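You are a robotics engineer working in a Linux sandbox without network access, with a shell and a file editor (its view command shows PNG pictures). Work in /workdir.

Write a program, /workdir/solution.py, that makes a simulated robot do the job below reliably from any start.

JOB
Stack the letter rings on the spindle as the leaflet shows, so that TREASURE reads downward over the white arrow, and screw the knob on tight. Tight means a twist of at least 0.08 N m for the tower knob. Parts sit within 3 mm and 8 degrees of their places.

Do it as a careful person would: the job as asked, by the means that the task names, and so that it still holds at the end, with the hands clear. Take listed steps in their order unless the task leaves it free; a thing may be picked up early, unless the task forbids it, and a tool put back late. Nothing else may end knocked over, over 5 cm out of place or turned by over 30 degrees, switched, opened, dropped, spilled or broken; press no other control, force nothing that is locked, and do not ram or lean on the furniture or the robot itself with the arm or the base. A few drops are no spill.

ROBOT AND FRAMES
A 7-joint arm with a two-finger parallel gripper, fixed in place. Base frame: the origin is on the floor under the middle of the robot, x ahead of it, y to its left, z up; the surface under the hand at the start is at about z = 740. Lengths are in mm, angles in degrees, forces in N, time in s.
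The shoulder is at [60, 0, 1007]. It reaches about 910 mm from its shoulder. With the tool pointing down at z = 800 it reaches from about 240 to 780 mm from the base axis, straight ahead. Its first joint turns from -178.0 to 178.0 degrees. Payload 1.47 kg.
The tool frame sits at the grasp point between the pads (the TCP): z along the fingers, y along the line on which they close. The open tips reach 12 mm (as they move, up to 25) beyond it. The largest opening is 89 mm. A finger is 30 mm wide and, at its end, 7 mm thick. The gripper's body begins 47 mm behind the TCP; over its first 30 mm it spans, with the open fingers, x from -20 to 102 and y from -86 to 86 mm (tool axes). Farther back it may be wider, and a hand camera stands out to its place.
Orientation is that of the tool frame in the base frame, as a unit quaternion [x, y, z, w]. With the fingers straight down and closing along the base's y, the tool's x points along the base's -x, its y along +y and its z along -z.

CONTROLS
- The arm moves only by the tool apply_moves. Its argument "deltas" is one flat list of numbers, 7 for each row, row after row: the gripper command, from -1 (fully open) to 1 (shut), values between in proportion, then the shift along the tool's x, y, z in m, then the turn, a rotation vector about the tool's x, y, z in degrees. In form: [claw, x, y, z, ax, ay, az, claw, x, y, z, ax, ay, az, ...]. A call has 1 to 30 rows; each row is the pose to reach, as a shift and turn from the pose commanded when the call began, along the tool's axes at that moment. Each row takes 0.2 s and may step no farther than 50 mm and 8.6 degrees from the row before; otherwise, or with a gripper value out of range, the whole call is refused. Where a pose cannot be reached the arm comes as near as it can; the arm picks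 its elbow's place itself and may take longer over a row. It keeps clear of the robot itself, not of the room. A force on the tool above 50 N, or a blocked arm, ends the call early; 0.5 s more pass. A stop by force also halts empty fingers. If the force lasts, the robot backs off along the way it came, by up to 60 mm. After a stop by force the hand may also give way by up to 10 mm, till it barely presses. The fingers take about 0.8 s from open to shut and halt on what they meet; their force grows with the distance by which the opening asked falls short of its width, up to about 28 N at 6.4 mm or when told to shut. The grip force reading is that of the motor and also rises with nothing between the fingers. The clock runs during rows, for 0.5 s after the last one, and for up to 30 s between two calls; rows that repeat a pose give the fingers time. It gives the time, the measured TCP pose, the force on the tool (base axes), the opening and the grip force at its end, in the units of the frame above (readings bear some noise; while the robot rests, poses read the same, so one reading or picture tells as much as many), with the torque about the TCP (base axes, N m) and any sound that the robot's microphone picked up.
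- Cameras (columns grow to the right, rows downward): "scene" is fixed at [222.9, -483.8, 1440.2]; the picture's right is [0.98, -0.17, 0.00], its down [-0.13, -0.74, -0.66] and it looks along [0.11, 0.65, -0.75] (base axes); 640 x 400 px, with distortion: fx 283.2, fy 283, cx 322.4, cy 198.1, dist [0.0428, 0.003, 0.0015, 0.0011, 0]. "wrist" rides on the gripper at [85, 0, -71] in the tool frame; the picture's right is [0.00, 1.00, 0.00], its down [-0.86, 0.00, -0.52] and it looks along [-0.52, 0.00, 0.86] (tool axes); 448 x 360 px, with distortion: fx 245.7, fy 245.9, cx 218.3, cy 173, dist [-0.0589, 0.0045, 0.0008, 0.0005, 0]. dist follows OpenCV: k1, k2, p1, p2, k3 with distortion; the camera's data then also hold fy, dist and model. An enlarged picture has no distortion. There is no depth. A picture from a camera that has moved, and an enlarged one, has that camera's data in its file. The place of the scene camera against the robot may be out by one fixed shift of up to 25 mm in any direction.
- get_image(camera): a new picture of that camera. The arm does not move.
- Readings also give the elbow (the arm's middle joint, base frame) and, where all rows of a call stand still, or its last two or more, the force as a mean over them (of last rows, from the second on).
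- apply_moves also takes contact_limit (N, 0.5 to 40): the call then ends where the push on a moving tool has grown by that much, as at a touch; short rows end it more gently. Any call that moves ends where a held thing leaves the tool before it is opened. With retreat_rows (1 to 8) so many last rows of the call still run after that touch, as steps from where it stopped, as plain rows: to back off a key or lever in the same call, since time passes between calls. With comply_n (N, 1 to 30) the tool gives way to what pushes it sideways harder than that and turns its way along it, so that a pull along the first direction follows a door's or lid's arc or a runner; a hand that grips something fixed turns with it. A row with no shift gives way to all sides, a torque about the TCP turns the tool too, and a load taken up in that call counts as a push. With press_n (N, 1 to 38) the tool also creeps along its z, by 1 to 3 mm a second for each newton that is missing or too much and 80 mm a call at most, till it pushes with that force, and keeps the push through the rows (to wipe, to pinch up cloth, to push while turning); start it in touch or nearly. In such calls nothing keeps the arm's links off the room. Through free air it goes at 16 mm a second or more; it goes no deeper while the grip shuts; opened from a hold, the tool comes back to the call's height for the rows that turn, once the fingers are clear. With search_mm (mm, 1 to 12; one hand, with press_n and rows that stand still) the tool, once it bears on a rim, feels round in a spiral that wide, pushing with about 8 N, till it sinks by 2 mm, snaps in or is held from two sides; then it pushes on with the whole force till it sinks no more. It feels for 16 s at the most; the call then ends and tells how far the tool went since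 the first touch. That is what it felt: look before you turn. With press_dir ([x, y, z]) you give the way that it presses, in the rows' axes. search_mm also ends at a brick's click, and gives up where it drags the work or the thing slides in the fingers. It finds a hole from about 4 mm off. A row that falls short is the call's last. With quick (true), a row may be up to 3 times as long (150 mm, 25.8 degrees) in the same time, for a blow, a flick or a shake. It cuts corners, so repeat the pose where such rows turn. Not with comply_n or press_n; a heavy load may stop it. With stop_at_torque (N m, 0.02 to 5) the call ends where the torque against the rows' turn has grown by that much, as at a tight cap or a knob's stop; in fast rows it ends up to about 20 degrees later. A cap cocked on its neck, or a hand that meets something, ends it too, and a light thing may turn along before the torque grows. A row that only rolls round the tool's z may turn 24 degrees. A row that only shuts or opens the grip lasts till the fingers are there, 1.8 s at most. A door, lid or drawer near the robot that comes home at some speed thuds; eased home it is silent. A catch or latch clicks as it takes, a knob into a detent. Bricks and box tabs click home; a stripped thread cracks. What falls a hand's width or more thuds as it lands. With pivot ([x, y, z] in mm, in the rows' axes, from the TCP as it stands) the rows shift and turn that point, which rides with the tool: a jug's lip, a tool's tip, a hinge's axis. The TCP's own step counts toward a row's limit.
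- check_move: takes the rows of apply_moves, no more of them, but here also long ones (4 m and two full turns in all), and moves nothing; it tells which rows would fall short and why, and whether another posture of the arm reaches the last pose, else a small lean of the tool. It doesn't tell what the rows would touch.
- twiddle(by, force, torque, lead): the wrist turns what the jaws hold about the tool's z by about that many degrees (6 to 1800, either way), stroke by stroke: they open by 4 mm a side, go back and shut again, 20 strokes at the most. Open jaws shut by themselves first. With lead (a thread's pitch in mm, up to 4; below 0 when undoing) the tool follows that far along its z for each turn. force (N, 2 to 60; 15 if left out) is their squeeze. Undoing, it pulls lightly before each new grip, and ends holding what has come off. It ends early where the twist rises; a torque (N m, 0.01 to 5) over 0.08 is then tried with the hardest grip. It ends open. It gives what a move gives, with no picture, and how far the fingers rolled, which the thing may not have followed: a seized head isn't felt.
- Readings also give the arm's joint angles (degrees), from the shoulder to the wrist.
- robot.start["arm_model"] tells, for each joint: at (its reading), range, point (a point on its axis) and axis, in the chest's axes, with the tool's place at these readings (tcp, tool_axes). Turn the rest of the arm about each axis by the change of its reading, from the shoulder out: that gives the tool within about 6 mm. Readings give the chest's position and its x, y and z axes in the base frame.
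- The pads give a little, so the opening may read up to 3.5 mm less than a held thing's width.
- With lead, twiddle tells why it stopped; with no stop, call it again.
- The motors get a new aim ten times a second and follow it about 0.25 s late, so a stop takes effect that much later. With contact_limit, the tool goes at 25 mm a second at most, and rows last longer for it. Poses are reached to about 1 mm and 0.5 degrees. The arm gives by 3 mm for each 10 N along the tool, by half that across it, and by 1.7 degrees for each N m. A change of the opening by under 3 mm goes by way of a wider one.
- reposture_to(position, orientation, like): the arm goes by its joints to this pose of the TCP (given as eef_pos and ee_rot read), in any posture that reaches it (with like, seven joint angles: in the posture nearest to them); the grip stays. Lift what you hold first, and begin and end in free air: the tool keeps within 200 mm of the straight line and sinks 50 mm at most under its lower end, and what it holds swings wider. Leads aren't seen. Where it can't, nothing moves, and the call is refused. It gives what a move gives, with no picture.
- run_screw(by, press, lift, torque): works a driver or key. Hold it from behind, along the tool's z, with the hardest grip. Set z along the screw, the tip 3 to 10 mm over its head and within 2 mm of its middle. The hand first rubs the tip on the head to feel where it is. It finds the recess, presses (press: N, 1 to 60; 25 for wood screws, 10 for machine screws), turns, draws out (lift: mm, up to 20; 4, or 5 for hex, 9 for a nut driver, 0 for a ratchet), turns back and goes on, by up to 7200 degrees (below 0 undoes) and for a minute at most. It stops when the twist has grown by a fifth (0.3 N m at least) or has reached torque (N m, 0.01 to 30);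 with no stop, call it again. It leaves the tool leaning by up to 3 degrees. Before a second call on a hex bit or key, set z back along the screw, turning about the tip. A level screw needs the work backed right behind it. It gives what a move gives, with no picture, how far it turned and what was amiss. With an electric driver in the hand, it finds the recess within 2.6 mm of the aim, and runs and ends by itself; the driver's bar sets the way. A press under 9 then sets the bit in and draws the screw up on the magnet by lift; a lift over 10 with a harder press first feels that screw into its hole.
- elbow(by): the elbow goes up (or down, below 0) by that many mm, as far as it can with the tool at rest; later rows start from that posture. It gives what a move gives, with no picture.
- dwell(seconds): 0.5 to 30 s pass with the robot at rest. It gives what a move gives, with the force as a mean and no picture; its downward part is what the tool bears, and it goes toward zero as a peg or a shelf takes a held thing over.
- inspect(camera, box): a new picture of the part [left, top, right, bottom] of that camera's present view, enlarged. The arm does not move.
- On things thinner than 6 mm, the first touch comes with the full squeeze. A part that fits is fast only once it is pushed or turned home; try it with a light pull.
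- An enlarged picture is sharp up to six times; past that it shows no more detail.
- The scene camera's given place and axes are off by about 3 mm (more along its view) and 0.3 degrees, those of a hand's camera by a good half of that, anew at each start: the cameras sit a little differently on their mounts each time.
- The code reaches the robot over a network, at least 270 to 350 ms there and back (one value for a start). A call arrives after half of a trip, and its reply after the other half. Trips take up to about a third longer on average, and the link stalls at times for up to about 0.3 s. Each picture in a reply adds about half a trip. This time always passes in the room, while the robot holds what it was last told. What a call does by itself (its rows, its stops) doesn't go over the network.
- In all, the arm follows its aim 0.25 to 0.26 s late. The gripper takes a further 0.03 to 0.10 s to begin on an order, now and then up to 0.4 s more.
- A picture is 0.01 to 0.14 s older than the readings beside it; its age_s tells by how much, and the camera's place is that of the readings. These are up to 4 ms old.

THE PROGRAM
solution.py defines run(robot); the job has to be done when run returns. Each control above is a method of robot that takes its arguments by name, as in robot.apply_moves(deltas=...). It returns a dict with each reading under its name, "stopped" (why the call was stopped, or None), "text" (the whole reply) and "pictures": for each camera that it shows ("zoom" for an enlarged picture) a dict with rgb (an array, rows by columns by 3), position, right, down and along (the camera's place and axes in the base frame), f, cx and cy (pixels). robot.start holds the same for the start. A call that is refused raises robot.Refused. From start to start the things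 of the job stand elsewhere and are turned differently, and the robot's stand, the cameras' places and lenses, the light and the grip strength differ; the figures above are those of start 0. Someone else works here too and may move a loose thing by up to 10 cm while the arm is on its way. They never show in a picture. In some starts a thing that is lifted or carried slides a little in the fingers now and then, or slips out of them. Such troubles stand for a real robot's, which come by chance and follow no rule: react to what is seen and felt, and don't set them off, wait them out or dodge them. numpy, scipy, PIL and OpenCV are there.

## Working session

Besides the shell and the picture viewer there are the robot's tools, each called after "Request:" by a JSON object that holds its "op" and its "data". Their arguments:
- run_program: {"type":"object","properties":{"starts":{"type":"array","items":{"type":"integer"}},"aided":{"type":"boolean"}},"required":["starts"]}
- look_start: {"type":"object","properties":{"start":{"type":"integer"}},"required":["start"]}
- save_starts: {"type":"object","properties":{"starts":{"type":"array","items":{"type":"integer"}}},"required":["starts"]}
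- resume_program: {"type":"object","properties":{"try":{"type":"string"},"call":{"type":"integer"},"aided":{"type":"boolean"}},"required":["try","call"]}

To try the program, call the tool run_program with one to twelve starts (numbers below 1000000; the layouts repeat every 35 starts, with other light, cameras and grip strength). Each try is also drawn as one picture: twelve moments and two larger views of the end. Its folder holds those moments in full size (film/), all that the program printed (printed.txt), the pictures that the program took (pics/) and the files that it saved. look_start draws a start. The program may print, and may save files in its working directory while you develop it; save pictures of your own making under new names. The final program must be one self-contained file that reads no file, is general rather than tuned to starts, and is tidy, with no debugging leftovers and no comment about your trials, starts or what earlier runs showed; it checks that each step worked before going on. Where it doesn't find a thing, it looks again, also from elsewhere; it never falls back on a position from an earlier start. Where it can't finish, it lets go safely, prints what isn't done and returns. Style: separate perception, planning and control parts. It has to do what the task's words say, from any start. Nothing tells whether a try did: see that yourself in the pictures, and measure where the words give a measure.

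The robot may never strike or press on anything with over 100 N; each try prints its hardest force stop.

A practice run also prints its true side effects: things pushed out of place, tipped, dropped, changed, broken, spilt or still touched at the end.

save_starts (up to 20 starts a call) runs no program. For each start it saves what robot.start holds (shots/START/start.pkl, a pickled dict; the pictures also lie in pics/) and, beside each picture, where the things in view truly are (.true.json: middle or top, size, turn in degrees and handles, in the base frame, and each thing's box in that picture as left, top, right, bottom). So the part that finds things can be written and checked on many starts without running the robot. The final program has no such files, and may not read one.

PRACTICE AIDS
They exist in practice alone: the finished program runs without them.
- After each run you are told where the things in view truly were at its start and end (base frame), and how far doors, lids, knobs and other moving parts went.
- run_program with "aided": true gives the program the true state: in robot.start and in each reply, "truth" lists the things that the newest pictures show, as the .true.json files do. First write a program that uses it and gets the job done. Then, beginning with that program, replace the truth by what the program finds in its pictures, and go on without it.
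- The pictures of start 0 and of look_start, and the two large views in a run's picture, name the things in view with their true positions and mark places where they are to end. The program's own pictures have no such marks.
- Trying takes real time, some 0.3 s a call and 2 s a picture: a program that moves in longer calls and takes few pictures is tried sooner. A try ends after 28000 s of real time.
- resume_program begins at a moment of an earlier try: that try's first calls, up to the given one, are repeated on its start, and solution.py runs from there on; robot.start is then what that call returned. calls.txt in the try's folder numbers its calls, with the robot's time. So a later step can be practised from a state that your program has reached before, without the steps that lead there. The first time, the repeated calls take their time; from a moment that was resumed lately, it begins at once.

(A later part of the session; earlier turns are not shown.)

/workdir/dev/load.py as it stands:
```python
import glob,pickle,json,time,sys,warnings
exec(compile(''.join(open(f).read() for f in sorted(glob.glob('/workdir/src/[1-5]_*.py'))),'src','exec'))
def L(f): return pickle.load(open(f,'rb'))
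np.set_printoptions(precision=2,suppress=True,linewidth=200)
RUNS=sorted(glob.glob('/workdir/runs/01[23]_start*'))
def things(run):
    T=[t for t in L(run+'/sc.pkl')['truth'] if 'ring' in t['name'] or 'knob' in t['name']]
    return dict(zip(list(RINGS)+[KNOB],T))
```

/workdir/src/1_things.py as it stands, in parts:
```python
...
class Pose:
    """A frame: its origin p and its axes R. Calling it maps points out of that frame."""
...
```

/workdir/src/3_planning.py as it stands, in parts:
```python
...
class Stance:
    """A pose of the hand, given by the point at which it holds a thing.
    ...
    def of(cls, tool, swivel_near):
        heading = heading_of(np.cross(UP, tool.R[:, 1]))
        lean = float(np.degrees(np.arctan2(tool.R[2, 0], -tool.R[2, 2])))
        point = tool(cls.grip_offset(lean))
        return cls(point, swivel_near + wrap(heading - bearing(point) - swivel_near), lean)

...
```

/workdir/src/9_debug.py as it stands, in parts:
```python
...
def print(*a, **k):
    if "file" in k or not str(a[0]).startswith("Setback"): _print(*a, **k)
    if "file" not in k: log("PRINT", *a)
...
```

Request:
{"op": "run_program", "data": {"starts": [2,3,4,5,6,7,10,11,13,14], "aided": true}}

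```text
start 2: the program ran to its end; ended at 758 s after 358 calls; force stops 0; side effects: none; picture: runs/020_start2/film.png
truly, at the start (base frame, mm): letter ring middle [723.0, -152.0, 746.0], turned 119.0 degrees; letter ring middle [559.0, 22.0, 746.0], turned -92.0 degrees; letter ring middle [498.0, -90.0, 746.0], turned 172.0 degrees; letter ring middle [695.0, -341.0, 746.0], turned -151.0 degrees; letter ring middle [697.0, 119.0, 746.0], turned 163.0 degrees; letter ring middle [384.0, -212.0, 746.0], turned -154.0 degrees; letter ring middle [615.0, -403.0, 746.0], turned 5.0 degrees; letter ring middle [706.0, -60.0, 746.0], turned -29.0 degrees; tower knob middle [689.0, -271.0, 749.0], turned 148.0 degrees; code tower base middle [595.0, -200.0, 811.0], turned -90.0 degrees
truly, at the end (base frame, mm): letter ring middle [723.0, -152.0, 746.0], turned 119.0 degrees; letter ring middle [559.0, 22.0, 746.0], turned -92.0 degrees; letter ring middle [498.0, -90.0, 746.0], turned 172.0 degrees; letter ring middle [695.0, -341.0, 746.0], turned -151.0 degrees; letter ring middle [697.0, 119.0, 746.0], turned 163.0 degrees; letter ring middle [384.0, -212.0, 746.0], turned -154.0 degrees; letter ring middle [615.0, -403.0, 746.0], turned 5.0 degrees; letter ring middle [706.0, -60.0, 746.0], turned -29.0 degrees; tower knob middle [598.0, -198.0, 881.0], turned -95.0 degrees; code tower base middle [598.0, -198.0, 811.0], turned -107.0 degrees

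start 3: the program ran to its end; ended at 929 s after 433 calls; force stops 0; side effects: none; picture: runs/020_start3/film.png
truly, at the start (base frame, mm): letter ring middle [563.0, -15.0, 746.0], turned 120.0 degrees; letter ring middle [522.0, 377.0, 746.0], turned -112.0 degrees; letter ring middle [454.0, 41.0, 746.0], turned -44.0 degrees; letter ring middle [601.0, 293.0, 746.0], turned 128.0 degrees; letter ring middle [650.0, 379.0, 746.0], turned -44.0 degrees; letter ring middle [656.0, -227.0, 746.0], turned -72.0 degrees; letter ring middle [545.0, -138.0, 746.0], turned 93.0 degrees; letter ring middle [435.0, 125.0, 746.0], turned -158.0 degrees; tower knob middle [718.0, -106.0, 749.0], turned -1.0 degrees; code tower base middle [595.0, 100.0, 811.0], turned -90.0 degrees
truly, at the end (base frame, mm): letter ring middle [563.0, -15.0, 746.0], turned 120.0 degrees; letter ring middle [522.0, 377.0, 746.0], turned -112.0 degrees; letter ring middle [454.0, 41.0, 746.0], turned -44.0 degrees; letter ring middle [601.0, 293.0, 746.0], turned 128.0 degrees; letter ring middle [650.0, 379.0, 746.0], turned -44.0 degrees; letter ring middle [656.0, -227.0, 746.0], turned -72.0 degrees; letter ring middle [545.0, -138.0, 746.0], turned 93.0 degrees; letter ring middle [435.0, 125.0, 746.0], turned -158.0 degrees; tower knob middle [592.0, 101.0, 881.0], turned 104.0 degrees; code tower base middle [592.0, 101.0, 811.0], turned -119.0 degrees; leaflet middle [848.0, 173.0, 873.0], turned -88.0 degrees

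start 4: the program ran to its end; ended at 808 s after 352 calls; force stops 0; side effects: none; picture: runs/020_start4/film.png
truly, at the start (base frame, mm): letter ring middle [558.0, 101.0, 746.0], turned 68.0 degrees; letter ring middle [693.0, 361.0, 746.0], turned -154.0 degrees; letter ring middle [445.0, 4.0, 746.0], turned -136.0 degrees; letter ring middle [674.0, 114.0, 746.0], turned 31.0 degrees; letter ring middle [390.0, 178.0, 746.0], turned -94.0 degrees; letter ring middle [623.0, -49.0, 746.0], turned 90.0 degrees; letter ring middle [496.0, 382.0, 746.0], turned 68.0 degrees; letter ring middle [517.0, 540.0, 746.0], turned -80.0 degrees; tower knob middle [424.0, 279.0, 749.0], turned -162.0 degrees; code tower base middle [595.0, 250.0, 811.0], turned -90.0 degrees
truly, at the end (base frame, mm): letter ring middle [558.0, 101.0, 746.0], turned 68.0 degrees; letter ring middle [693.0, 361.0, 746.0], turned -154.0 degrees; letter ring middle [445.0, 4.0, 746.0], turned -136.0 degrees; letter ring middle [674.0, 114.0, 746.0], turned 31.0 degrees; letter ring middle [390.0, 178.0, 746.0], turned -94.0 degrees; letter ring middle [623.0, -49.0, 746.0], turned 90.0 degrees; letter ring middle [496.0, 382.0, 746.0], turned 68.0 degrees; letter ring middle [517.0, 540.0, 746.0], turned -80.0 degrees; tower knob middle [594.0, 255.0, 881.0], turned -57.0 degrees; code tower base middle [594.0, 255.0, 811.0], turned -103.0 degrees

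start 5: the simulator could not run this start; take another

start 6: the program ran to its end; ended at 1244 s after 570 calls; force stops 0; side effects: none; picture: runs/020_start6/film.png
truly, at the start (base frame, mm): letter ring middle [628.0, -276.0, 746.0], turned -13.0 degrees; letter ring middle [643.0, -23.0, 746.0], turned -98.0 degrees; letter ring middle [528.0, -71.0, 746.0], turned 46.0 degrees; letter ring middle [642.0, 62.0, 746.0], turned -51.0 degrees; letter ring middle [705.0, 155.0, 746.0], turned -97.0 degrees; letter ring middle [770.0, -392.0, 746.0], turned 164.0 degrees; letter ring middle [452.0, -252.0, 746.0], turned -7.0 degrees; letter ring middle [525.0, 105.0, 746.0], turned 150.0 degrees; tower knob middle [727.0, -23.0, 749.0], turned 28.0 degrees; type block middle [530.0, -599.0, 756.0], turned -86.0 degrees; type block middle [586.0, -599.0, 756.0], turned -90.0 degrees; type block middle [530.0, -652.0, 756.0], turned -86.0 degrees; code tower base middle [645.0, -150.0, 811.0], turned -90.0 degrees; type block middle [586.0, -652.0, 756.0], turned -89.0 degrees; type block middle [642.0, -599.0, 756.0], turned -88.0 degrees
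truly, at the end (base frame, mm): letter ring middle [628.0, -276.0, 746.0], turned -13.0 degrees; letter ring middle [643.0, -23.0, 746.0], turned -98.0 degrees; letter ring middle [528.0, -71.0, 746.0], turned 46.0 degrees; letter ring middle [642.0, 62.0, 746.0], turned -51.0 degrees; letter ring middle [705.0, 155.0, 746.0], turned -97.0 degrees; letter ring middle [770.0, -392.0, 746.0], turned 164.0 degrees; letter ring middle [452.0, -252.0, 746.0], turned -7.0 degrees; letter ring middle [525.0, 105.0, 746.0], turned 150.0 degrees; tower knob middle [646.0, -149.0, 881.0], turned 128.0 degrees; code tower base middle [646.0, -149.0, 811.0], turned -103.0 degrees

start 7: the program ran to its end; ended at 666 s after 301 calls; force stops 0; side effects: none; picture: runs/020_start7/film.png
truly, at the start (base frame, mm): letter ring middle [667.0, 120.0, 746.0], turned -153.0 degrees; letter ring middle [519.0, 509.0, 746.0], turned -173.0 degrees; letter ring middle [461.0, -9.0, 746.0], turned -139.0 degrees; letter ring middle [635.0, 424.0, 746.0], turned -23.0 degrees; letter ring middle [720.0, 271.0, 746.0], turned 150.0 degrees; letter ring middle [540.0, 427.0, 746.0], turned -15.0 degrees; letter ring middle [435.0, 280.0, 746.0], turned 45.0 degrees; letter ring middle [632.0, 528.0, 746.0], turned 21.0 degrees; tower knob middle [523.0, 160.0, 749.0], turned -154.0 degrees; type block middle [480.0, -149.0, 756.0], turned -86.0 degrees; type block middle [536.0, -149.0, 756.0], turned -90.0 degrees; type block middle [480.0, -202.0, 756.0], turned -86.0 degrees; type block middle [536.0, -202.0, 756.0], turned -89.0 degrees; type block middle [592.0, -149.0, 756.0], turned -88.0 degrees; type block middle [480.0, -255.0, 756.0], turned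 -93.0 degrees; type block middle [592.0, -202.0, 756.0], turned -98.0 degrees
truly, at the end (base frame, mm): letter ring middle [667.0, 120.0, 746.0], turned -153.0 degrees; letter ring middle [519.0, 509.0, 746.0], turned -173.0 degrees; letter ring middle [461.0, -9.0, 746.0], turned -139.0 degrees; letter ring middle [635.0, 424.0, 746.0], turned -23.0 degrees; letter ring middle [720.0, 271.0, 746.0], turned 150.0 degrees; letter ring middle [540.0, 427.0, 746.0], turned -15.0 degrees; letter ring middle [435.0, 280.0, 746.0], turned 45.0 degrees; letter ring middle [632.0, 528.0, 746.0], turned 21.0 degrees; tower knob middle [595.0, 300.0, 881.0], turned -32.0 degrees; code tower base middle [595.0, 300.0, 811.0], turned -97.0 degrees

start 10: the simulator could not run this start; take another

start 11: the program ran to its end; ended at 789 s after 361 calls; force stops 0; side effects: none; picture: runs/020_start11/film.png
truly, at the start (base frame, mm): letter ring middle [719.0, -23.0, 746.0], turned 60.0 degrees; letter ring middle [367.0, -49.0, 746.0], turned 66.0 degrees; letter ring middle [488.0, -362.0, 746.0], turned -170.0 degrees; letter ring middle [598.0, 58.0, 746.0], turned 124.0 degrees; letter ring middle [668.0, -355.0, 746.0], turned 23.0 degrees; letter ring middle [425.0, -204.0, 746.0], turned 113.0 degrees; letter ring middle [526.0, -454.0, 746.0], turned 104.0 degrees; letter ring middle [466.0, -41.0, 746.0], turned 49.0 degrees; tower knob middle [744.0, -225.0, 749.0], turned -89.0 degrees; code tower base middle [595.0, -200.0, 811.0], turned -90.0 degrees
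truly, at the end (base frame, mm): letter ring middle [719.0, -23.0, 746.0], turned 60.0 degrees; letter ring middle [367.0, -49.0, 746.0], turned 66.0 degrees; letter ring middle [488.0, -362.0, 746.0], turned -170.0 degrees; letter ring middle [598.0, 58.0, 746.0], turned 124.0 degrees; letter ring middle [668.0, -355.0, 746.0], turned 23.0 degrees; letter ring middle [425.0, -204.0, 746.0], turned 113.0 degrees; letter ring middle [526.0, -454.0, 746.0], turned 104.0 degrees; letter ring middle [466.0, -41.0, 746.0], turned 49.0 degrees; tower knob middle [595.0, -199.0, 881.0], turned 54.0 degrees; code tower base middle [595.0, -199.0, 811.0], turned -111.0 degrees

start 13: the program ran to its end; ended at 812 s after 386 calls; force stops 0; side effects: none; picture: runs/020_start13/film.png
truly, at the start (base frame, mm): letter ring middle [645.0, 48.0, 746.0], turned 92.0 degrees; letter ring middle [505.0, 428.0, 746.0], turned 153.0 degrees; letter ring middle [374.0, 120.0, 746.0], turned -54.0 degrees; letter ring middle [568.0, 513.0, 746.0], turned -64.0 degrees; letter ring middle [483.0, 261.0, 746.0], turned 99.0 degrees; letter ring middle [705.0, 171.0, 746.0], turned 56.0 degrees; letter ring middle [554.0, 80.0, 746.0], turned -31.0 degrees; letter ring middle [354.0, 535.0, 746.0], turned 157.0 degrees; tower knob middle [711.0, 450.0, 749.0], turned 41.0 degrees
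truly, at the end (base frame, mm): letter ring middle [645.0, 48.0, 746.0], turned 92.0 degrees; letter ring middle [505.0, 428.0, 746.0], turned 153.0 degrees; letter ring middle [374.0, 120.0, 746.0], turned -54.0 degrees; letter ring middle [568.0, 513.0, 746.0], turned -64.0 degrees; letter ring middle [483.0, 261.0, 746.0], turned 99.0 degrees; letter ring middle [705.0, 171.0, 746.0], turned 56.0 degrees; letter ring middle [554.0, 80.0, 746.0], turned -31.0 degrees; letter ring middle [354.0, 535.0, 746.0], turned 157.0 degrees; tower knob middle [711.0, 450.0, 749.0], turned 41.0 degrees; code tower base middle [595.0, 300.0, 811.0], turned -90.0 degrees
unfinished knob

start 14: the simulator could not run this start; take another
```

```bash
cd /workdir; cat runs/020_start7/log.txt | sed 's/ w[0-9]*\]/]/; s/ t0.0//g' | grep -v "read_ring\|read_leaflet" | cut -c1-150 | head -120
```

```text
[9 t12] read_base -> (P[596.1 298.5 765. ] h179.9, True) [([595.0, 300.0, 811.0], -180.0)]
[16 t31] read_knob P[522.5 162.5 749. ] h0.0 -> P[522.8 159.1 749. ] h0.0 TRUE [523.0, 160.0, 749.0] h116 t0
[32 t55] calibrate_mount yellow -> ([-1.19 -0.97  2.17 -0.04  0.11  0.03], P[435.6 280.4 745.8] h-45.3) 
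[35 t63] read_base -> (P[595.5 300.2 765. ] h179.9, True) [([595.0, 300.0, 811.0], -180.0)]
[44 t79] read_fallen knob -> P[523.4 159.8 748.9] h0.1 t5.5 TRUE [523.0, 160.0, 749.0] h116 t0
[44 t79] read_knob P[523.4 159.8 749. ] h0.0 -> P[523.4 160.2 749. ] h0.0 TRUE [523.0, 160.0, 749.0] h116 t0
[44 t79] examine knob [522.83 159.15 749.  ] -> True 
[44 t79] choose -> (S[523.4 160.2 749. ] s26 l0, S[595.5 300.2 891. ] s0 l0) 
[47 t87] read_knob P[523.4 160.2 749. ] h0.0 -> P[524.1 160.  749. ] h0.0 TRUE [523.0, 160.0, 749.0] h116 t0
[50 t97] read_knob P[523.4 160.2 749. ] h0.0 -> P[524. 161. 749.] h0.0 TRUE [523.0, 160.0, 749.0] h116 t0
[52 t105] holds -> True 
[52 t105] take knob -> True 
[55 t109] read_base -> (P[596.  300.1 765. ] h179.7, True) [([595.0, 300.0, 811.0], -180.0)]
[61 t124] read_knob P[596.1 299.2 908.5] h0.0 -> None 
[61 t124] knob_in_hand -> inf 
[61 t124] PRINT Setback while trying to knob: the knob has moved in the fingers
[61 t124] holds -> True 
[63 t139] STOP stopped in row 21: the force on the tool changed by as much as was ask [524.6, 162.0, 767.6] [0.6, -0.7, -0.3] [-0.03, 0.0, -0.01] 29.3
[68 t148] read_base -> (P[595.7 300.2 765. ] h179.8, True) [([595.0, 300.0, 811.0], -180.0)]
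[71 t154] read_knob P[525. 165. 749.] h0.0 -> P[525.6 161.7 749. ] h0.0 TRUE [525.0, 162.0, 749.0] h117 t0
[76 t169] POSTURE reposture_to [17.0, -5.6, 2.1, 104.8, 0.0, 80.8, 0.0] chest axes: [[1.0, 0.0, 0.0], [0.0, 1.0, 0.0], [0.0, 0.0, 1.
[83 t180] read_fallen knob -> P[525.8 161.7 748.6] h0.0 t4.9 TRUE [525.0, 162.0, 749.0] h117 t0
[83 t180] read_knob P[525.8 161.7 749. ] h0.0 -> P[526.  161.9 749. ] h0.0 TRUE [525.0, 162.0, 749.0] h117 t0
[83 t180] examine knob [525.64 161.73 749.  ] -> True 
[83 t180] choose -> (S[526.  161.9 749. ] s26 l0, S[595.7 300.2 891. ] s0 l0) 
[86 t188] read_knob P[526.  161.9 749. ] h0.0 -> P[526.2 161.9 749. ] h0.0 TRUE [525.0, 162.0, 749.0] h117 t0
[89 t197] read_knob P[526.  161.9 749. ] h0.0 -> P[526.4 162.9 749. ] h0.0 TRUE [525.0, 162.0, 749.0] h117 t0
[91 t204] holds -> True 
[91 t204] take knob -> True 
[94 t208] read_base -> (P[596.2 299.9 765. ] h179.8, True) [([595.0, 300.0, 811.0], -180.0)]
[100 t222] read_knob P[598.  302.9 906.3] h0.0 -> P[601.5 302.7 906.3] h0.0 TRUE [600.0, 303.0, 908.0] h-118 t0
[100 t222] knob_in_hand -> 3.520 
[100 t222] PRINT Setback while trying to knob: the knob has moved in the fingers
[100 t222] holds -> True 
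[107 t246] read_base -> (P[595.7 300.2 765. ] h179.8, True) [([595.0, 300.0, 811.0], -180.0)]
[110 t252] read_knob P[525. 160. 749.] h0.0 -> P[525.  158.9 749. ] h0.0 TRUE [524.0, 159.0, 749.0] h120 t0
[119 t268] read_fallen knob -> P[525.3 158.8 748.3] h0.0 t3.8 TRUE [524.0, 159.0, 749.0] h120 t0
[119 t268] read_knob P[525.3 158.8 749. ] h0.0 -> P[525.4 159.1 749. ] h0.0 TRUE [524.0, 159.0, 749.0] h120 t0
[119 t268] examine knob [525.03 158.95 749.  ] -> True 
[119 t268] choose -> (S[525.4 159.1 749. ] s26 l0, S[595.7 300.2 891. ] s0 l0) 
[122 t278] read_knob P[525.4 159.1 749. ] h0.0 -> P[525.6 159.1 749. ] h0.0 TRUE [524.0, 159.0, 749.0] h120 t0
[125 t286] read_knob P[525.4 159.1 749. ] h0.0 -> P[525.9 159.9 749. ] h0.0 TRUE [524.0, 159.0, 749.0] h120 t0
[127 t293] holds -> True 
[127 t293] take knob -> True 
[130 t297] read_base -> (P[596.1 300.2 765. ] h179.8, True) [([595.0, 300.0, 811.0], -180.0)]
[136 t310] read_knob P[598.1 302.9 907. ] h0.0 -> P[598.2 302.8 907. ] h0.0 TRUE [598.0, 303.0, 908.0] h-116 t0
[136 t310] knob_in_hand -> 0.173 
[140 t319] wrench -> [ 0.37 -0.01] 
[141 t322] STOP stopped in row 3: the force on the tool changed by as much as was aske [595.3, 299.8, 906.2] [-0.9, 0.5, -0.8] [0.01, -0.03, 0.02] 28.
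[142 t324] press {} [595.3 299.7 887.7] -> [595.2 299.7 887.7] [-0.8, -1.0, 5.2]
[143 t330] roll 280.000 -> (280.000, None) 
[146 t336] wrench -> [ 3.85 -0.01] 
[149 t341] wrench -> [2.65 0.03] 
[152 t346] wrench -> [ 0.25 -0.01] 
[155 t351] wrench -> [-3.35 -0.01] 
[156 t353] resists_pull 0.367 -> True 
[161 t361] read_base -> (P[596.1 299.5 765. ] h179.8, True) [([595.0, 300.0, 811.0], -180.0)]
[165 t379] holds -> True 
[166 t383] roll 280.000 -> (280.000, None) 
[168 t389] roll -280.000 -> (-280.000, None) 
[169 t391] holds -> True 
[170 t395] roll 280.000 -> (280.000, None) 
[172 t402] roll -280.000 -> (-280.000, None) 
[173 t404] holds -> True 
[174 t408] roll 280.000 -> (280.000, None) 
[176 t414] roll -280.000 -> (-280.000, None) 
[177 t416] holds -> True 
[178 t420] roll 280.000 -> (280.000, None) 
[180 t426] roll -280.000 -> (-280.000, None) 
[181 t428] holds -> True 
[182 t432] roll 280.000 -> (280.000, None) 
[184 t438] roll -280.000 -> (-280.000, None) 
[185 t440] holds -> True 
[186 t447] roll 280.000 -> (280.000, None) 
[188 t454] roll -280.000 -> (-280.000, None) 
[189 t459] holds -> True 
[190 t464] STOP stopped in row 22: the torque grew by the amount asked; the commanded  [595.2, 299.3, 897.5] [-0.2, -2.3, -0.3] [0.05, 0.0, -0.13] 29.
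[190 t464] roll 280.000 -> (-173.070, stopped in row 22: the torque grew by the amount asked; the commanded pose is now the measured one) 
[194 t471] wrench -> [ 0.25 -0.09] 
[195 t471] REFUSED apply_moves deltas must be a list of 7 to 210 entries
[195 t471] PRINT Setback while trying to knob: deltas must be a list of 7 to 210 entries
[195 t471] holds -> True 
[195 t471] holds -> True 
[199 t481] POSTURE reposture_to [33.9, -5.7, -4.3, 104.9, -0.7, 80.7, 0.4] chest axes: [[1.0, 0.0, 0.0], [0.0, 1.0, 0.0], [0.0, 0.0, 1.
[203 t488] read_base -> (P[595.9 299.3 765. ] h-180.0, True) [([596.0, 299.0, 811.0], -180.0)]
[206 t499] holds -> True 
[207 t501] STOP stopped in row 3: the torque grew by the amount asked; the commanded p [595.8, 299.2, 900.9] [0.2, 0.5, -0.6] [0.05, 0.02, -0.07] 29.8
[207 t501] roll 280.000 -> (1.927, stopped in row 3: the torque grew by the amount asked; the commanded pose is now the measured one) 
[211 t508] wrench -> [ 0.17 -0.03] 
[212 t509] STOP stopped in row 3: the torque grew by the amount asked; the commanded p [595.8, 299.2, 900.9] [-0.6, 0.7, -0.4] [0.05, 0.01, -0.06] 29.
[212 t509] roll 278.073 -> (1.509, stopped in row 3: the torque grew by the amount asked; the commanded pose is now the measured one) 
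[216 t516] wrench -> [-0.3 -0.1] 
[217 t518] STOP stopped in row 3: the torque grew by the amount asked; the commanded p [595.8, 299.2, 900.8] [-1.1, -0.6, -0.6] [0.09, -0.05, -0.14] 2
[217 t518] roll 276.564 -> (2.301, stopped in row 3: the torque grew by the amount asked; the commanded pose is now the measured one) 
[221 t524] wrench -> [-0.12 -0.07] 
[222 t527] STOP stopped in row 3: the torque grew by the amount asked; the commanded p [595.7, 299.3, 900.8] [-0.3, 0.0, -1.1] [0.06, -0.03, -0.09] 29
[222 t527] roll 274.263 -> (1.520, stopped in row 3: the torque grew by the amount asked; the commanded pose is now the measured one) 
[226 t533] wrench -> [ 0.   -0.06] 
[227 t535] STOP stopped in row 3: the torque grew by the amount asked; the commanded p [595.8, 299.2, 900.8] [0.5, 0.4, 0.3] [0.0, 0.03, -0.12] 29.8
[227 t535] roll 272.743 -> (2.435, stopped in row 3: the torque grew by the amount asked; the commanded pose is now the measured one) 
[231 t542] wrench -> [ 0.17 -0.09] 
[232 t543] STOP stopped in row 3: the torque grew by the amount asked; the commanded p [595.6, 299.3, 900.8] [-0.2, -0.5, 0.3] [0.0, -0.02, -0.1] 29.6
[232 t543] roll 270.308 -> (2.464, stopped in row 3: the torque grew by the amount asked; the commanded pose is now the measured one) 
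[236 t550] wrench -> [-0.28 -0.08] 
[237 t552] STOP stopped in row 3: the torque grew by the amount asked; the commanded p [595.6, 299.3, 900.8] [-0.8, 0.4, -0.2] [-0.03, 0.02, -0.09] 29
[237 t552] roll 267.845 -> (1.280, stopped in row 3: the torque grew by the amount asked; the commanded pose is now the measured one) 
[241 t559] wrench -> [-0.15 -0.09] 
[242 t561] STOP stopped in row 3: the torque grew by the amount asked; the commanded p [595.6, 299.2, 900.8] [-0.1, 0.4, 0.2] [0.02, 0.0, -0.1] 29.6
[242 t561] roll 266.565 -> (1.631, stopped in row 3: the torque grew by the amount asked; the commanded pose is now the measured one) 
[246 t567] wrench -> [ 0.33 -0.11] 
[247 t569] STOP stopped in row 3: the torque grew by the amount asked; the commanded p [595.6, 299.2, 900.8] [0.2, -0.3, 0.0] [0.02, -0.03, -0.13] 29.
[247 t569] roll 264.933 -> (1.194, stopped in row 3: the torque grew by the amount asked; the commanded pose is now the measured one) 
[251 t576] wrench -> [ 0.17 -0.09] 
[252 t577] STOP stopped in row 3: the torque grew by the amount asked; the commanded p [595.8, 299.1, 900.8] [0.3, 0.9, 0.4] [0.03, 0.02, -0.11] 29.1
[252 t577] roll 263.740 -> (2.706, stopped in row 3: the torque grew by the amount asked; the commanded pose is now the measured one) 
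[256 t584] wrench -> [ 0.4 -0.1] 
[257 t586] STOP stopped in row 3: the torque grew by the amount asked; the commanded p [595.8, 299.1, 900.8] [0.3, -0.2, 0.3] [-0.03, 0.04, -0.11] 29.
[257 t586] roll 261.033 -> (1.889, stopped in row 3: the torque grew by the amount asked; the commanded pose is now the measured one) 
[261 t593] wrench -> [-0.1  -0.12] 
[262 t594] STOP stopped in row 3: the torque grew by the amount asked; the commanded p [595.9, 299.2, 900.8] [0.4, 0.7, 0.9] [-0.01, -0.02, -0.1] 28.9
```

```bash
cd /workdir; python - <<'E'
exec(open('dev/load.py').read())
np.set_printoptions(precision=1)
for l in open('runs/020_start7/q.txt'):
    r=json.loads(l)
    if 127<=r[0]<=143 or 52<=r[0]<=60:
        T=Pose(r[5],Rotation.from_quat(r[6]).as_matrix()); s=Stance.of(T,0)
        print(r[0],r[1][:6],r[2],np.round(r[3]).astype(int),s.point,round(s.swivel,1),T.R[:2,2]*57.3,r[7])
E
grep -h -i "torque\|moment" runs/0{07,08,09,10}_start0/printed.txt | head -12 | cut -c1-200
for s in 2 3 4 6 11 13; do echo == $s; grep -E "knob_in_hand|PRINT|resists|press" runs/020_start$s/log.txt | sed 's/ w[0-9]*\]/]/; s/PRINT Setback while trying to/!!/' | cut -c1-100 | head -12; done
```

```text
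52 apply_ 104.8 [-11  26  30 123 -23  36 -10] [522.6 160.2 749. ] 26.0 [-0.1 -0.1] 3
53 apply_ 108.7 [  2  29  34  90 -17  66  10] [574.  288.1 906.7] 0.1 [0.1 0.3] 13
56 apply_ 113.2 [  4  34  34  82 -20  70  12] [594.6 300.6 906.2] -0.2 [-0.1 -0. ] 4
57 dwell 115.0 [  4  34  34  82 -20  70  12] [594.5 300.6 906.3] -0.2 [-0.1 -0. ] 0
58 apply_ 121.4 [  -9   44   57   81  -37   76 -120] [596.1 299.2 908.4] 140.2 [-0.1  0. ] 24
59 dwell 123.5 [  -9   44   57   81  -37   76 -120] [596.1 299.2 908.5] 140.1 [-0.1  0. ] 0
127 apply_ 292.9 [ 32  23 -13 124   9  34 -33] [524.4 158.4 748.2] 26.3 [0.1 0.1] 3
128 apply_ 296.9 [ 41  25 -15  92   7  64  -5] [570.9 285.  906. ] 0.3 [-0.   0.1] 13
131 apply_ 300.8 [ 40  30 -14  84   8  67  -5] [592.9 297.  905.9] 0.3 [-0.   0.1] 4
132 dwell 302.5 [ 40  30 -14  84   8  67  -5] [592.9 297.  906. ] 0.3 [-0.   0.1] 0
133 apply_ 308.8 [  23   31    9   82   -5   67 -137] [598.1 302.9 907.1] 139.6 [0.2 0.1] 23
134 dwell 310.4 [  23   31    9   82   -5   67 -137] [598.1 302.9 907. ] 139.5 [0.2 0.1] 0
137 apply_ 314.1 [  22   31    9   83   -5   66 -137] [595.2 299.9 898.8] 140.2 [-0.1 -0.2] 3
138 dwell 315.8 [  22   31    9   83   -5   66 -137] [595.2 299.9 898.7] 140.2 [-0.1 -0.2] 0
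139 dwell 317.5 [  22   31    9   83   -5   66 -137] [595.2 299.9 898.7] 140.2 [-0.1 -0.2] 0
140 dwell 319.1 [  22   31    9   83   -5   66 -137] [595.2 299.9 898.7] 140.2 [-0.1 -0.2] 0
141 apply_ 322.0 [  22   31    9   84   -5   65 -137] [595.3 299.7 887.7] 140.2 [-0.1 -0.2] 3
142 apply_ 324.3 [  22   31    9   84   -5   65 -137] [595.2 299.7 887.7] 140.2 [-0.1 -0.2] 5
143 apply_ 330.4 [ 57  37 -38  83  23  68 126] [595.  300.1 886.9] -139.7 [-0.2 -0.3] 25
moment: [-0.02, 0.01, -0.02]
moment: [0.02, 0.0, 0.01]
moment: [0.01, 0.04, 0.01]
stopped: the twist at the wrist rose to the torque asked for
moment: [0.01, 0.0, 0.01]
stopped: the twist at the wrist rose to the torque asked for
roll 100 stopped in row 26: the torque grew by the amount asked; the commanded pose is now the measured one None [250.0, -130.0] t 283.3 pos [595.0, 200.2, 902.4] rerr [0. 0. 0.] F [0.4, -0.2, 0.1] M 
== 2
[67 t135] knob_in_hand -> inf 
[67 t135] !! knob: the knob has moved in the fingers
[110 t239] knob_in_hand -> inf 
[110 t239] !! knob: the knob has moved in the fingers
[153 t343] knob_in_hand -> 0.920 
[159 t356] press {} [ 595.1 -200.   888. ] -> [ 595.5 -200.3  887.9] [-4.1, 0.9, 2.8]
[173 t384] resists_pull 0.333 -> True 
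[212 t500] !! knob: deltas must be a list of 7 to 210 entries
== 3
[71 t149] knob_in_hand -> inf 
[71 t149] !! knob: the knob has moved in the fingers
[106 t238] !! knob: the knob is not where it was
[176 t412] knob_in_hand -> 0.414 
[182 t425] press {} [595.4 100.1 889.1] -> [596.5  99.5 887.3] [0.4, -2.6, 3.6]
[193 t449] resists_pull 0.400 -> True 
[232 t569] !! knob: deltas must be a list of 7 to 210 entries
== 4
[65 t136] knob_in_hand -> inf 
[65 t136] !! knob: the knob has moved in the fingers
[101 t226] knob_in_hand -> inf 
[101 t226] !! knob: the knob has moved in the fingers
[140 t324] knob_in_hand -> inf 
[140 t324] !! knob: the knob has moved in the fingers
[176 t410] knob_in_hand -> inf 
[176 t410] !! knob: the knob has moved in the fingers
[215 t506] knob_in_hand -> 0.243 
[221 t520] press {} [595.3 250.1 887.9] -> [595.8 250.5 887.8] [-2.2, -1.6, 2.4]
[232 t543] resists_pull -0.100 -> True 
[271 t658] !! knob: deltas must be a list of 7 to 210 entries
== 6
[55 t105] !! knob: the knob is not where it was
[94 t190] knob_in_hand -> inf 
[94 t190] !! knob: the knob has moved in the fingers
[136 t290] knob_in_hand -> inf 
[136 t290] !! knob: the knob has moved in the fingers
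[178 t389] knob_in_hand -> inf 
[178 t389] !! knob: the knob has moved in the fingers
[220 t488] knob_in_hand -> inf 
[220 t488] !! knob: the knob has moved in the fingers
[262 t586] knob_in_hand -> inf 
[262 t586] !! knob: the knob has moved in the fingers
[304 t682] knob_in_hand -> inf 
== 11
[98 t213] knob_in_hand -> inf 
[98 t213] !! knob: the knob has moved in the fingers
[134 t303] knob_in_hand -> inf 
[134 t303] !! knob: the knob has moved in the fingers
[170 t390] knob_in_hand -> 1.092 
[176 t410] press {'search_mm': 5} [ 594.6 -198.2  890.2] -> [ 593.3 -201.7  888.2] [3.3, 1.7, 0.6]
[181 t423] resists_pull -0.200 -> True 
[220 t538] !! knob: deltas must be a list of 7 to 210 entries
== 13
[56 t105] !! knob: the knob is not where it was
[84 t171] !! knob: the knob is not where it was
[109 t226] !! knob: the knob is not where it was
[134 t280] !! knob: the knob is not where it was
[159 t333] !! knob: the knob is not where it was
[184 t385] !! knob: the knob is not where it was
[209 t438] !! knob: the knob is not where it was
[234 t491] !! knob: the knob is not where it was
[259 t544] !! knob: the knob is not where it was
[284 t597] !! knob: the knob is not where it was
[309 t648] !! knob: the knob is not where it was
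[334 t699] !! knob: the knob is not where it was
```

```bash
cd /workdir && wc -l src/*.py && cat build.sh exp.sh lg.sh && cat src/1_things.py
```

```text
  157 src/1_things.py
  481 src/2_perception.py
  463 src/3_planning.py
  149 src/4_control.py
  596 src/5_job.py
   71 src/9_debug.py
 1917 total
#!/bin/bash
cd /workdir
if [ "$1" = final ]; then cat src/[1-5]_*.py > solution.py; else cat src/[1-5]_*.py src/9_debug.py > solution.py; fi
python -c "compile(open('solution.py').read(),'s','exec')"
#!/bin/bash
cd /workdir; cat src/[1-5]_*.py src/9_debug.py dev/exp.py > solution.py; python -c "compile(open('solution.py').read(),'s','exec')"
#!/bin/bash
# compact event log of a try
grep -E "PRINT|STOP|SOUND|SEARCH|REFUSED|CHECK|None|False|choose${2:+|$2}" runs/$1/log.txt | grep -v "stack_ring\|read_leaflet" | sed 's/ t0.0//g; s/stopped in row//; s/the force on the tool changed by as much as was ask[e]*/F/; s/PRINT Setback while trying to/!!/; s/ w[0-9]*\]/]/; s/  */ /g' | cut -c1-${W:-135}
"""Stack the letter rings of the code tower as its leaflet shows and screw the knob on tight.

Lengths are in mm, angles in degrees, forces in N and torques in N m. Poses are in the robot's base frame.
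The parts of this file: the things of the job, geometry, perception, planning, control, and the job itself.
"""
import functools
import itertools
from dataclasses import dataclass, field, replace

import cv2
import numpy as np
from scipy.ndimage import binary_dilation, binary_erosion, binary_fill_holes, gaussian_filter1d, maximum_filter
from scipy.optimize import least_squares, linear_sum_assignment, minimize
from scipy.spatial.transform import Rotation

# =====================================================================================================================
# The things of the job
# =====================================================================================================================

WORD = "TREASURE"
KNOB, BASE, LEAFLET = "knob", "base", "leaflet"
TABLE_Z = 740.0

# A ring's frame lies at its middle, with x toward the first of its letters.
# Each ring: its colour, its letters (counter-clockwise from above), and whether they are light (1) or dark (-1).
RINGS = {
    "purple": ((135, 80, 185), "EUWGDHRAMNV", 1),
    "orange": ((250, 140, 60), "RKFHUVMGYDW", -1),
    "teal": ((60, 165, 160), "UAFHBTRVSGY", 1),
    "red": ((210, 65, 60), "SHANFLTYPMC", 1),
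    "green": ((85, 160, 70), "AUJKNECWVGR", 1),
    "pink": ((255, 165, 205), "EBYHSMNJKFP", -1),
    "yellow": ((245, 210, 60), "RKPAEFVNMUD", -1),
    "blue": ((65, 105, 200), "TLSEHDANKCB", 1),
}
RING_RADIUS, RING_HEIGHT = 24.0, 13.0
RING_FLATS = np.arange(15.0, 360.0, 30.0)  # headings, in the ring's frame, at which the jaws lie flat on its rim
LETTER_RADIUS, LETTER_PITCH = 17.65, 360.0 / 11

# The strokes of the printed letters, as x y pairs in tenths of a millimetre (y runs down the letter).
FONT = {
    "A": "-24 31 0 -40 25 30; -14 10 14 10",
    "B": "-21 28 -21 -29 10 -29 21 -19 14 -3 26 15 13 29 -21 28; -20 -2 3 -2",
    "C": "24 -19 11 -30 -8 -29 -23 -13 -22 14 -6 28 11 29 25 17",
    "D": "-21 29 -21 -30 6 -29 23 -15 24 9 14 24 -19 32",
    "E": "22 -29 -18 -29 -18 29 24 28; -18 0 18 0",
    "F": "20 -29 -16 -30 -15 28; -15 3 19 3",
    "G": "22 -20 8 -30 -10 -29 -25 -15 -26 8 -19 22 3 32 25 20 26 4 9 3",
    "H": "-21 -33 -21 29; 22 -33 22 29; -21 -1 22 -2",
    "J": "0 -29 14 -32 14 19 1 31 -12 25 -17 19",
    "K": "-21 -30 -21 29; 22 -31 -19 7; -3 -4 25 31",
    "L": "-15 -34 -15 28 22 28",
    "M": "-27 27 -27 -28 -20 -27 0 26 23 -32 28 -28 28 27",
    "N": "-22 27 -22 -28 -19 -32 16 26 23 27 22 -29",
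    "P": "-18 28 -18 -30 10 -30 23 -19 22 -5 12 3 -17 5",
    "R": "-21 32 -21 -29 11 -29 23 -20 23 -8 11 3 -21 2; 7 3 25 31",
    "S": "20 -22 8 -31 -8 -31 -19 -19 -16 -7 21 4 24 18 11 29 -7 29 -20 20",
    "T": "-22 -28 24 -29; 1 -28 2 33",
    "U": "-22 -33 -21 17 -8 29 7 29 22 17 22 -33",
    "V": "-23 -32 1 36 25 -33",
    "W": "-37 -32 -19 39 1 -37 21 39 39 -33",
    "Y": "-23 -35 1 5 24 -35; 1 2 1 29",
}

# The knob's frame lies at its middle.
KNOB_RADIUS, KNOB_HEIGHT = 15.0, 18.0
THREAD_LEAD = 1.25

# The base's frame lies at the foot of the spindle, with x toward the arrow. Heights are above that.
BASE_HALF, BASE_HEIGHT = 53.0, 25.0
BASE_RGB = (135, 85, 60)
SPINDLE_RADIUS, SHAFT_TOP, SPINDLE_TOP = 6.0, 103.0, 117.0

# The leaflet's frame lies at the middle of its lower edge, with x to its back.
# Places on it are given as (to the right, up from the table).
LEAFLET_HALF, LEAFLET_HEIGHT, LEAFLET_SLOPE = 210.0, 270.0, 0.51
LEAFLET_BARS = [(-106.0, 50.0 + 22.0 * i) for i in range(len(WORD))]


def size_of(name):
    """The radius and the height of a ring or of the knob."""
    return (KNOB_RADIUS, KNOB_HEIGHT) if name == KNOB else (RING_RADIUS, RING_HEIGHT)


def half_height(name, pose):
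    """How far a ring or the knob reaches above and below its middle in this pose."""
    (radius, height), tilt = size_of(name), np.radians(pose.tilt)
    return radius * np.sin(tilt) + height / 2 * abs(np.cos(tilt))


# =====================================================================================================================
# Geometry
# =====================================================================================================================

UP = np.array([0.0, 0.0, 1.0])


def wrap(angle, period=360.0):
    return (angle + period / 2) % period - period / 2


def toward(heading):
    """Level unit vectors for these headings."""
    angle = np.radians(heading)
    return np.stack([np.cos(angle), np.sin(angle), np.zeros_like(angle)], axis=-1)


def heading_of(vector):
    return float(np.degrees(np.arctan2(vector[1], vector[0])))


def turn(rotation_vector):
    return Rotation.from_rotvec(np.array(rotation_vector, float), degrees=True).as_matrix()


def level_distance(a, b):
    return float(np.hypot(a[0] - b[0], a[1] - b[1]))


class Pose:
    """A frame: its origin p and its axes R. Calling it maps points out of that frame."""

    def __init__(self, p, R=None):
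        self.p = np.array(p, float)
        self.R = np.eye(3) if R is None else np.array(R, float)

    @classmethod
    def level(cls, p, heading=0.0):
        return cls(p, turn(heading * UP))

    def __call__(self, points):
        return np.asarray(points, float) @ self.R.T + self.p

    def __mul__(self, other):
        return Pose(self(other.p), self.R @ other.R)

    def inverse(self):
        return Pose(-self.p @ self.R, self.R.T)

    def moved(self, shift, rotation_vector=(0, 0, 0)):
        """This frame, shifted and turned about its own origin along the outer axes."""
        return Pose(self.p + shift, turn(rotation_vector) @ self.R)

    def step_to(self, other):
        """The shift and the rotation vector that lead to the other frame, along this frame's axes."""
        step = self.inverse() * other
        return step.p, Rotation.from_matrix(step.R).as_rotvec(degrees=True)

    @property
    def heading(self):
        return heading_of(self.R[:, 0])

    @property
    def tilt(self):
        return float(np.degrees(np.arccos(np.clip(self.R[2, 2], -1, 1))))
```

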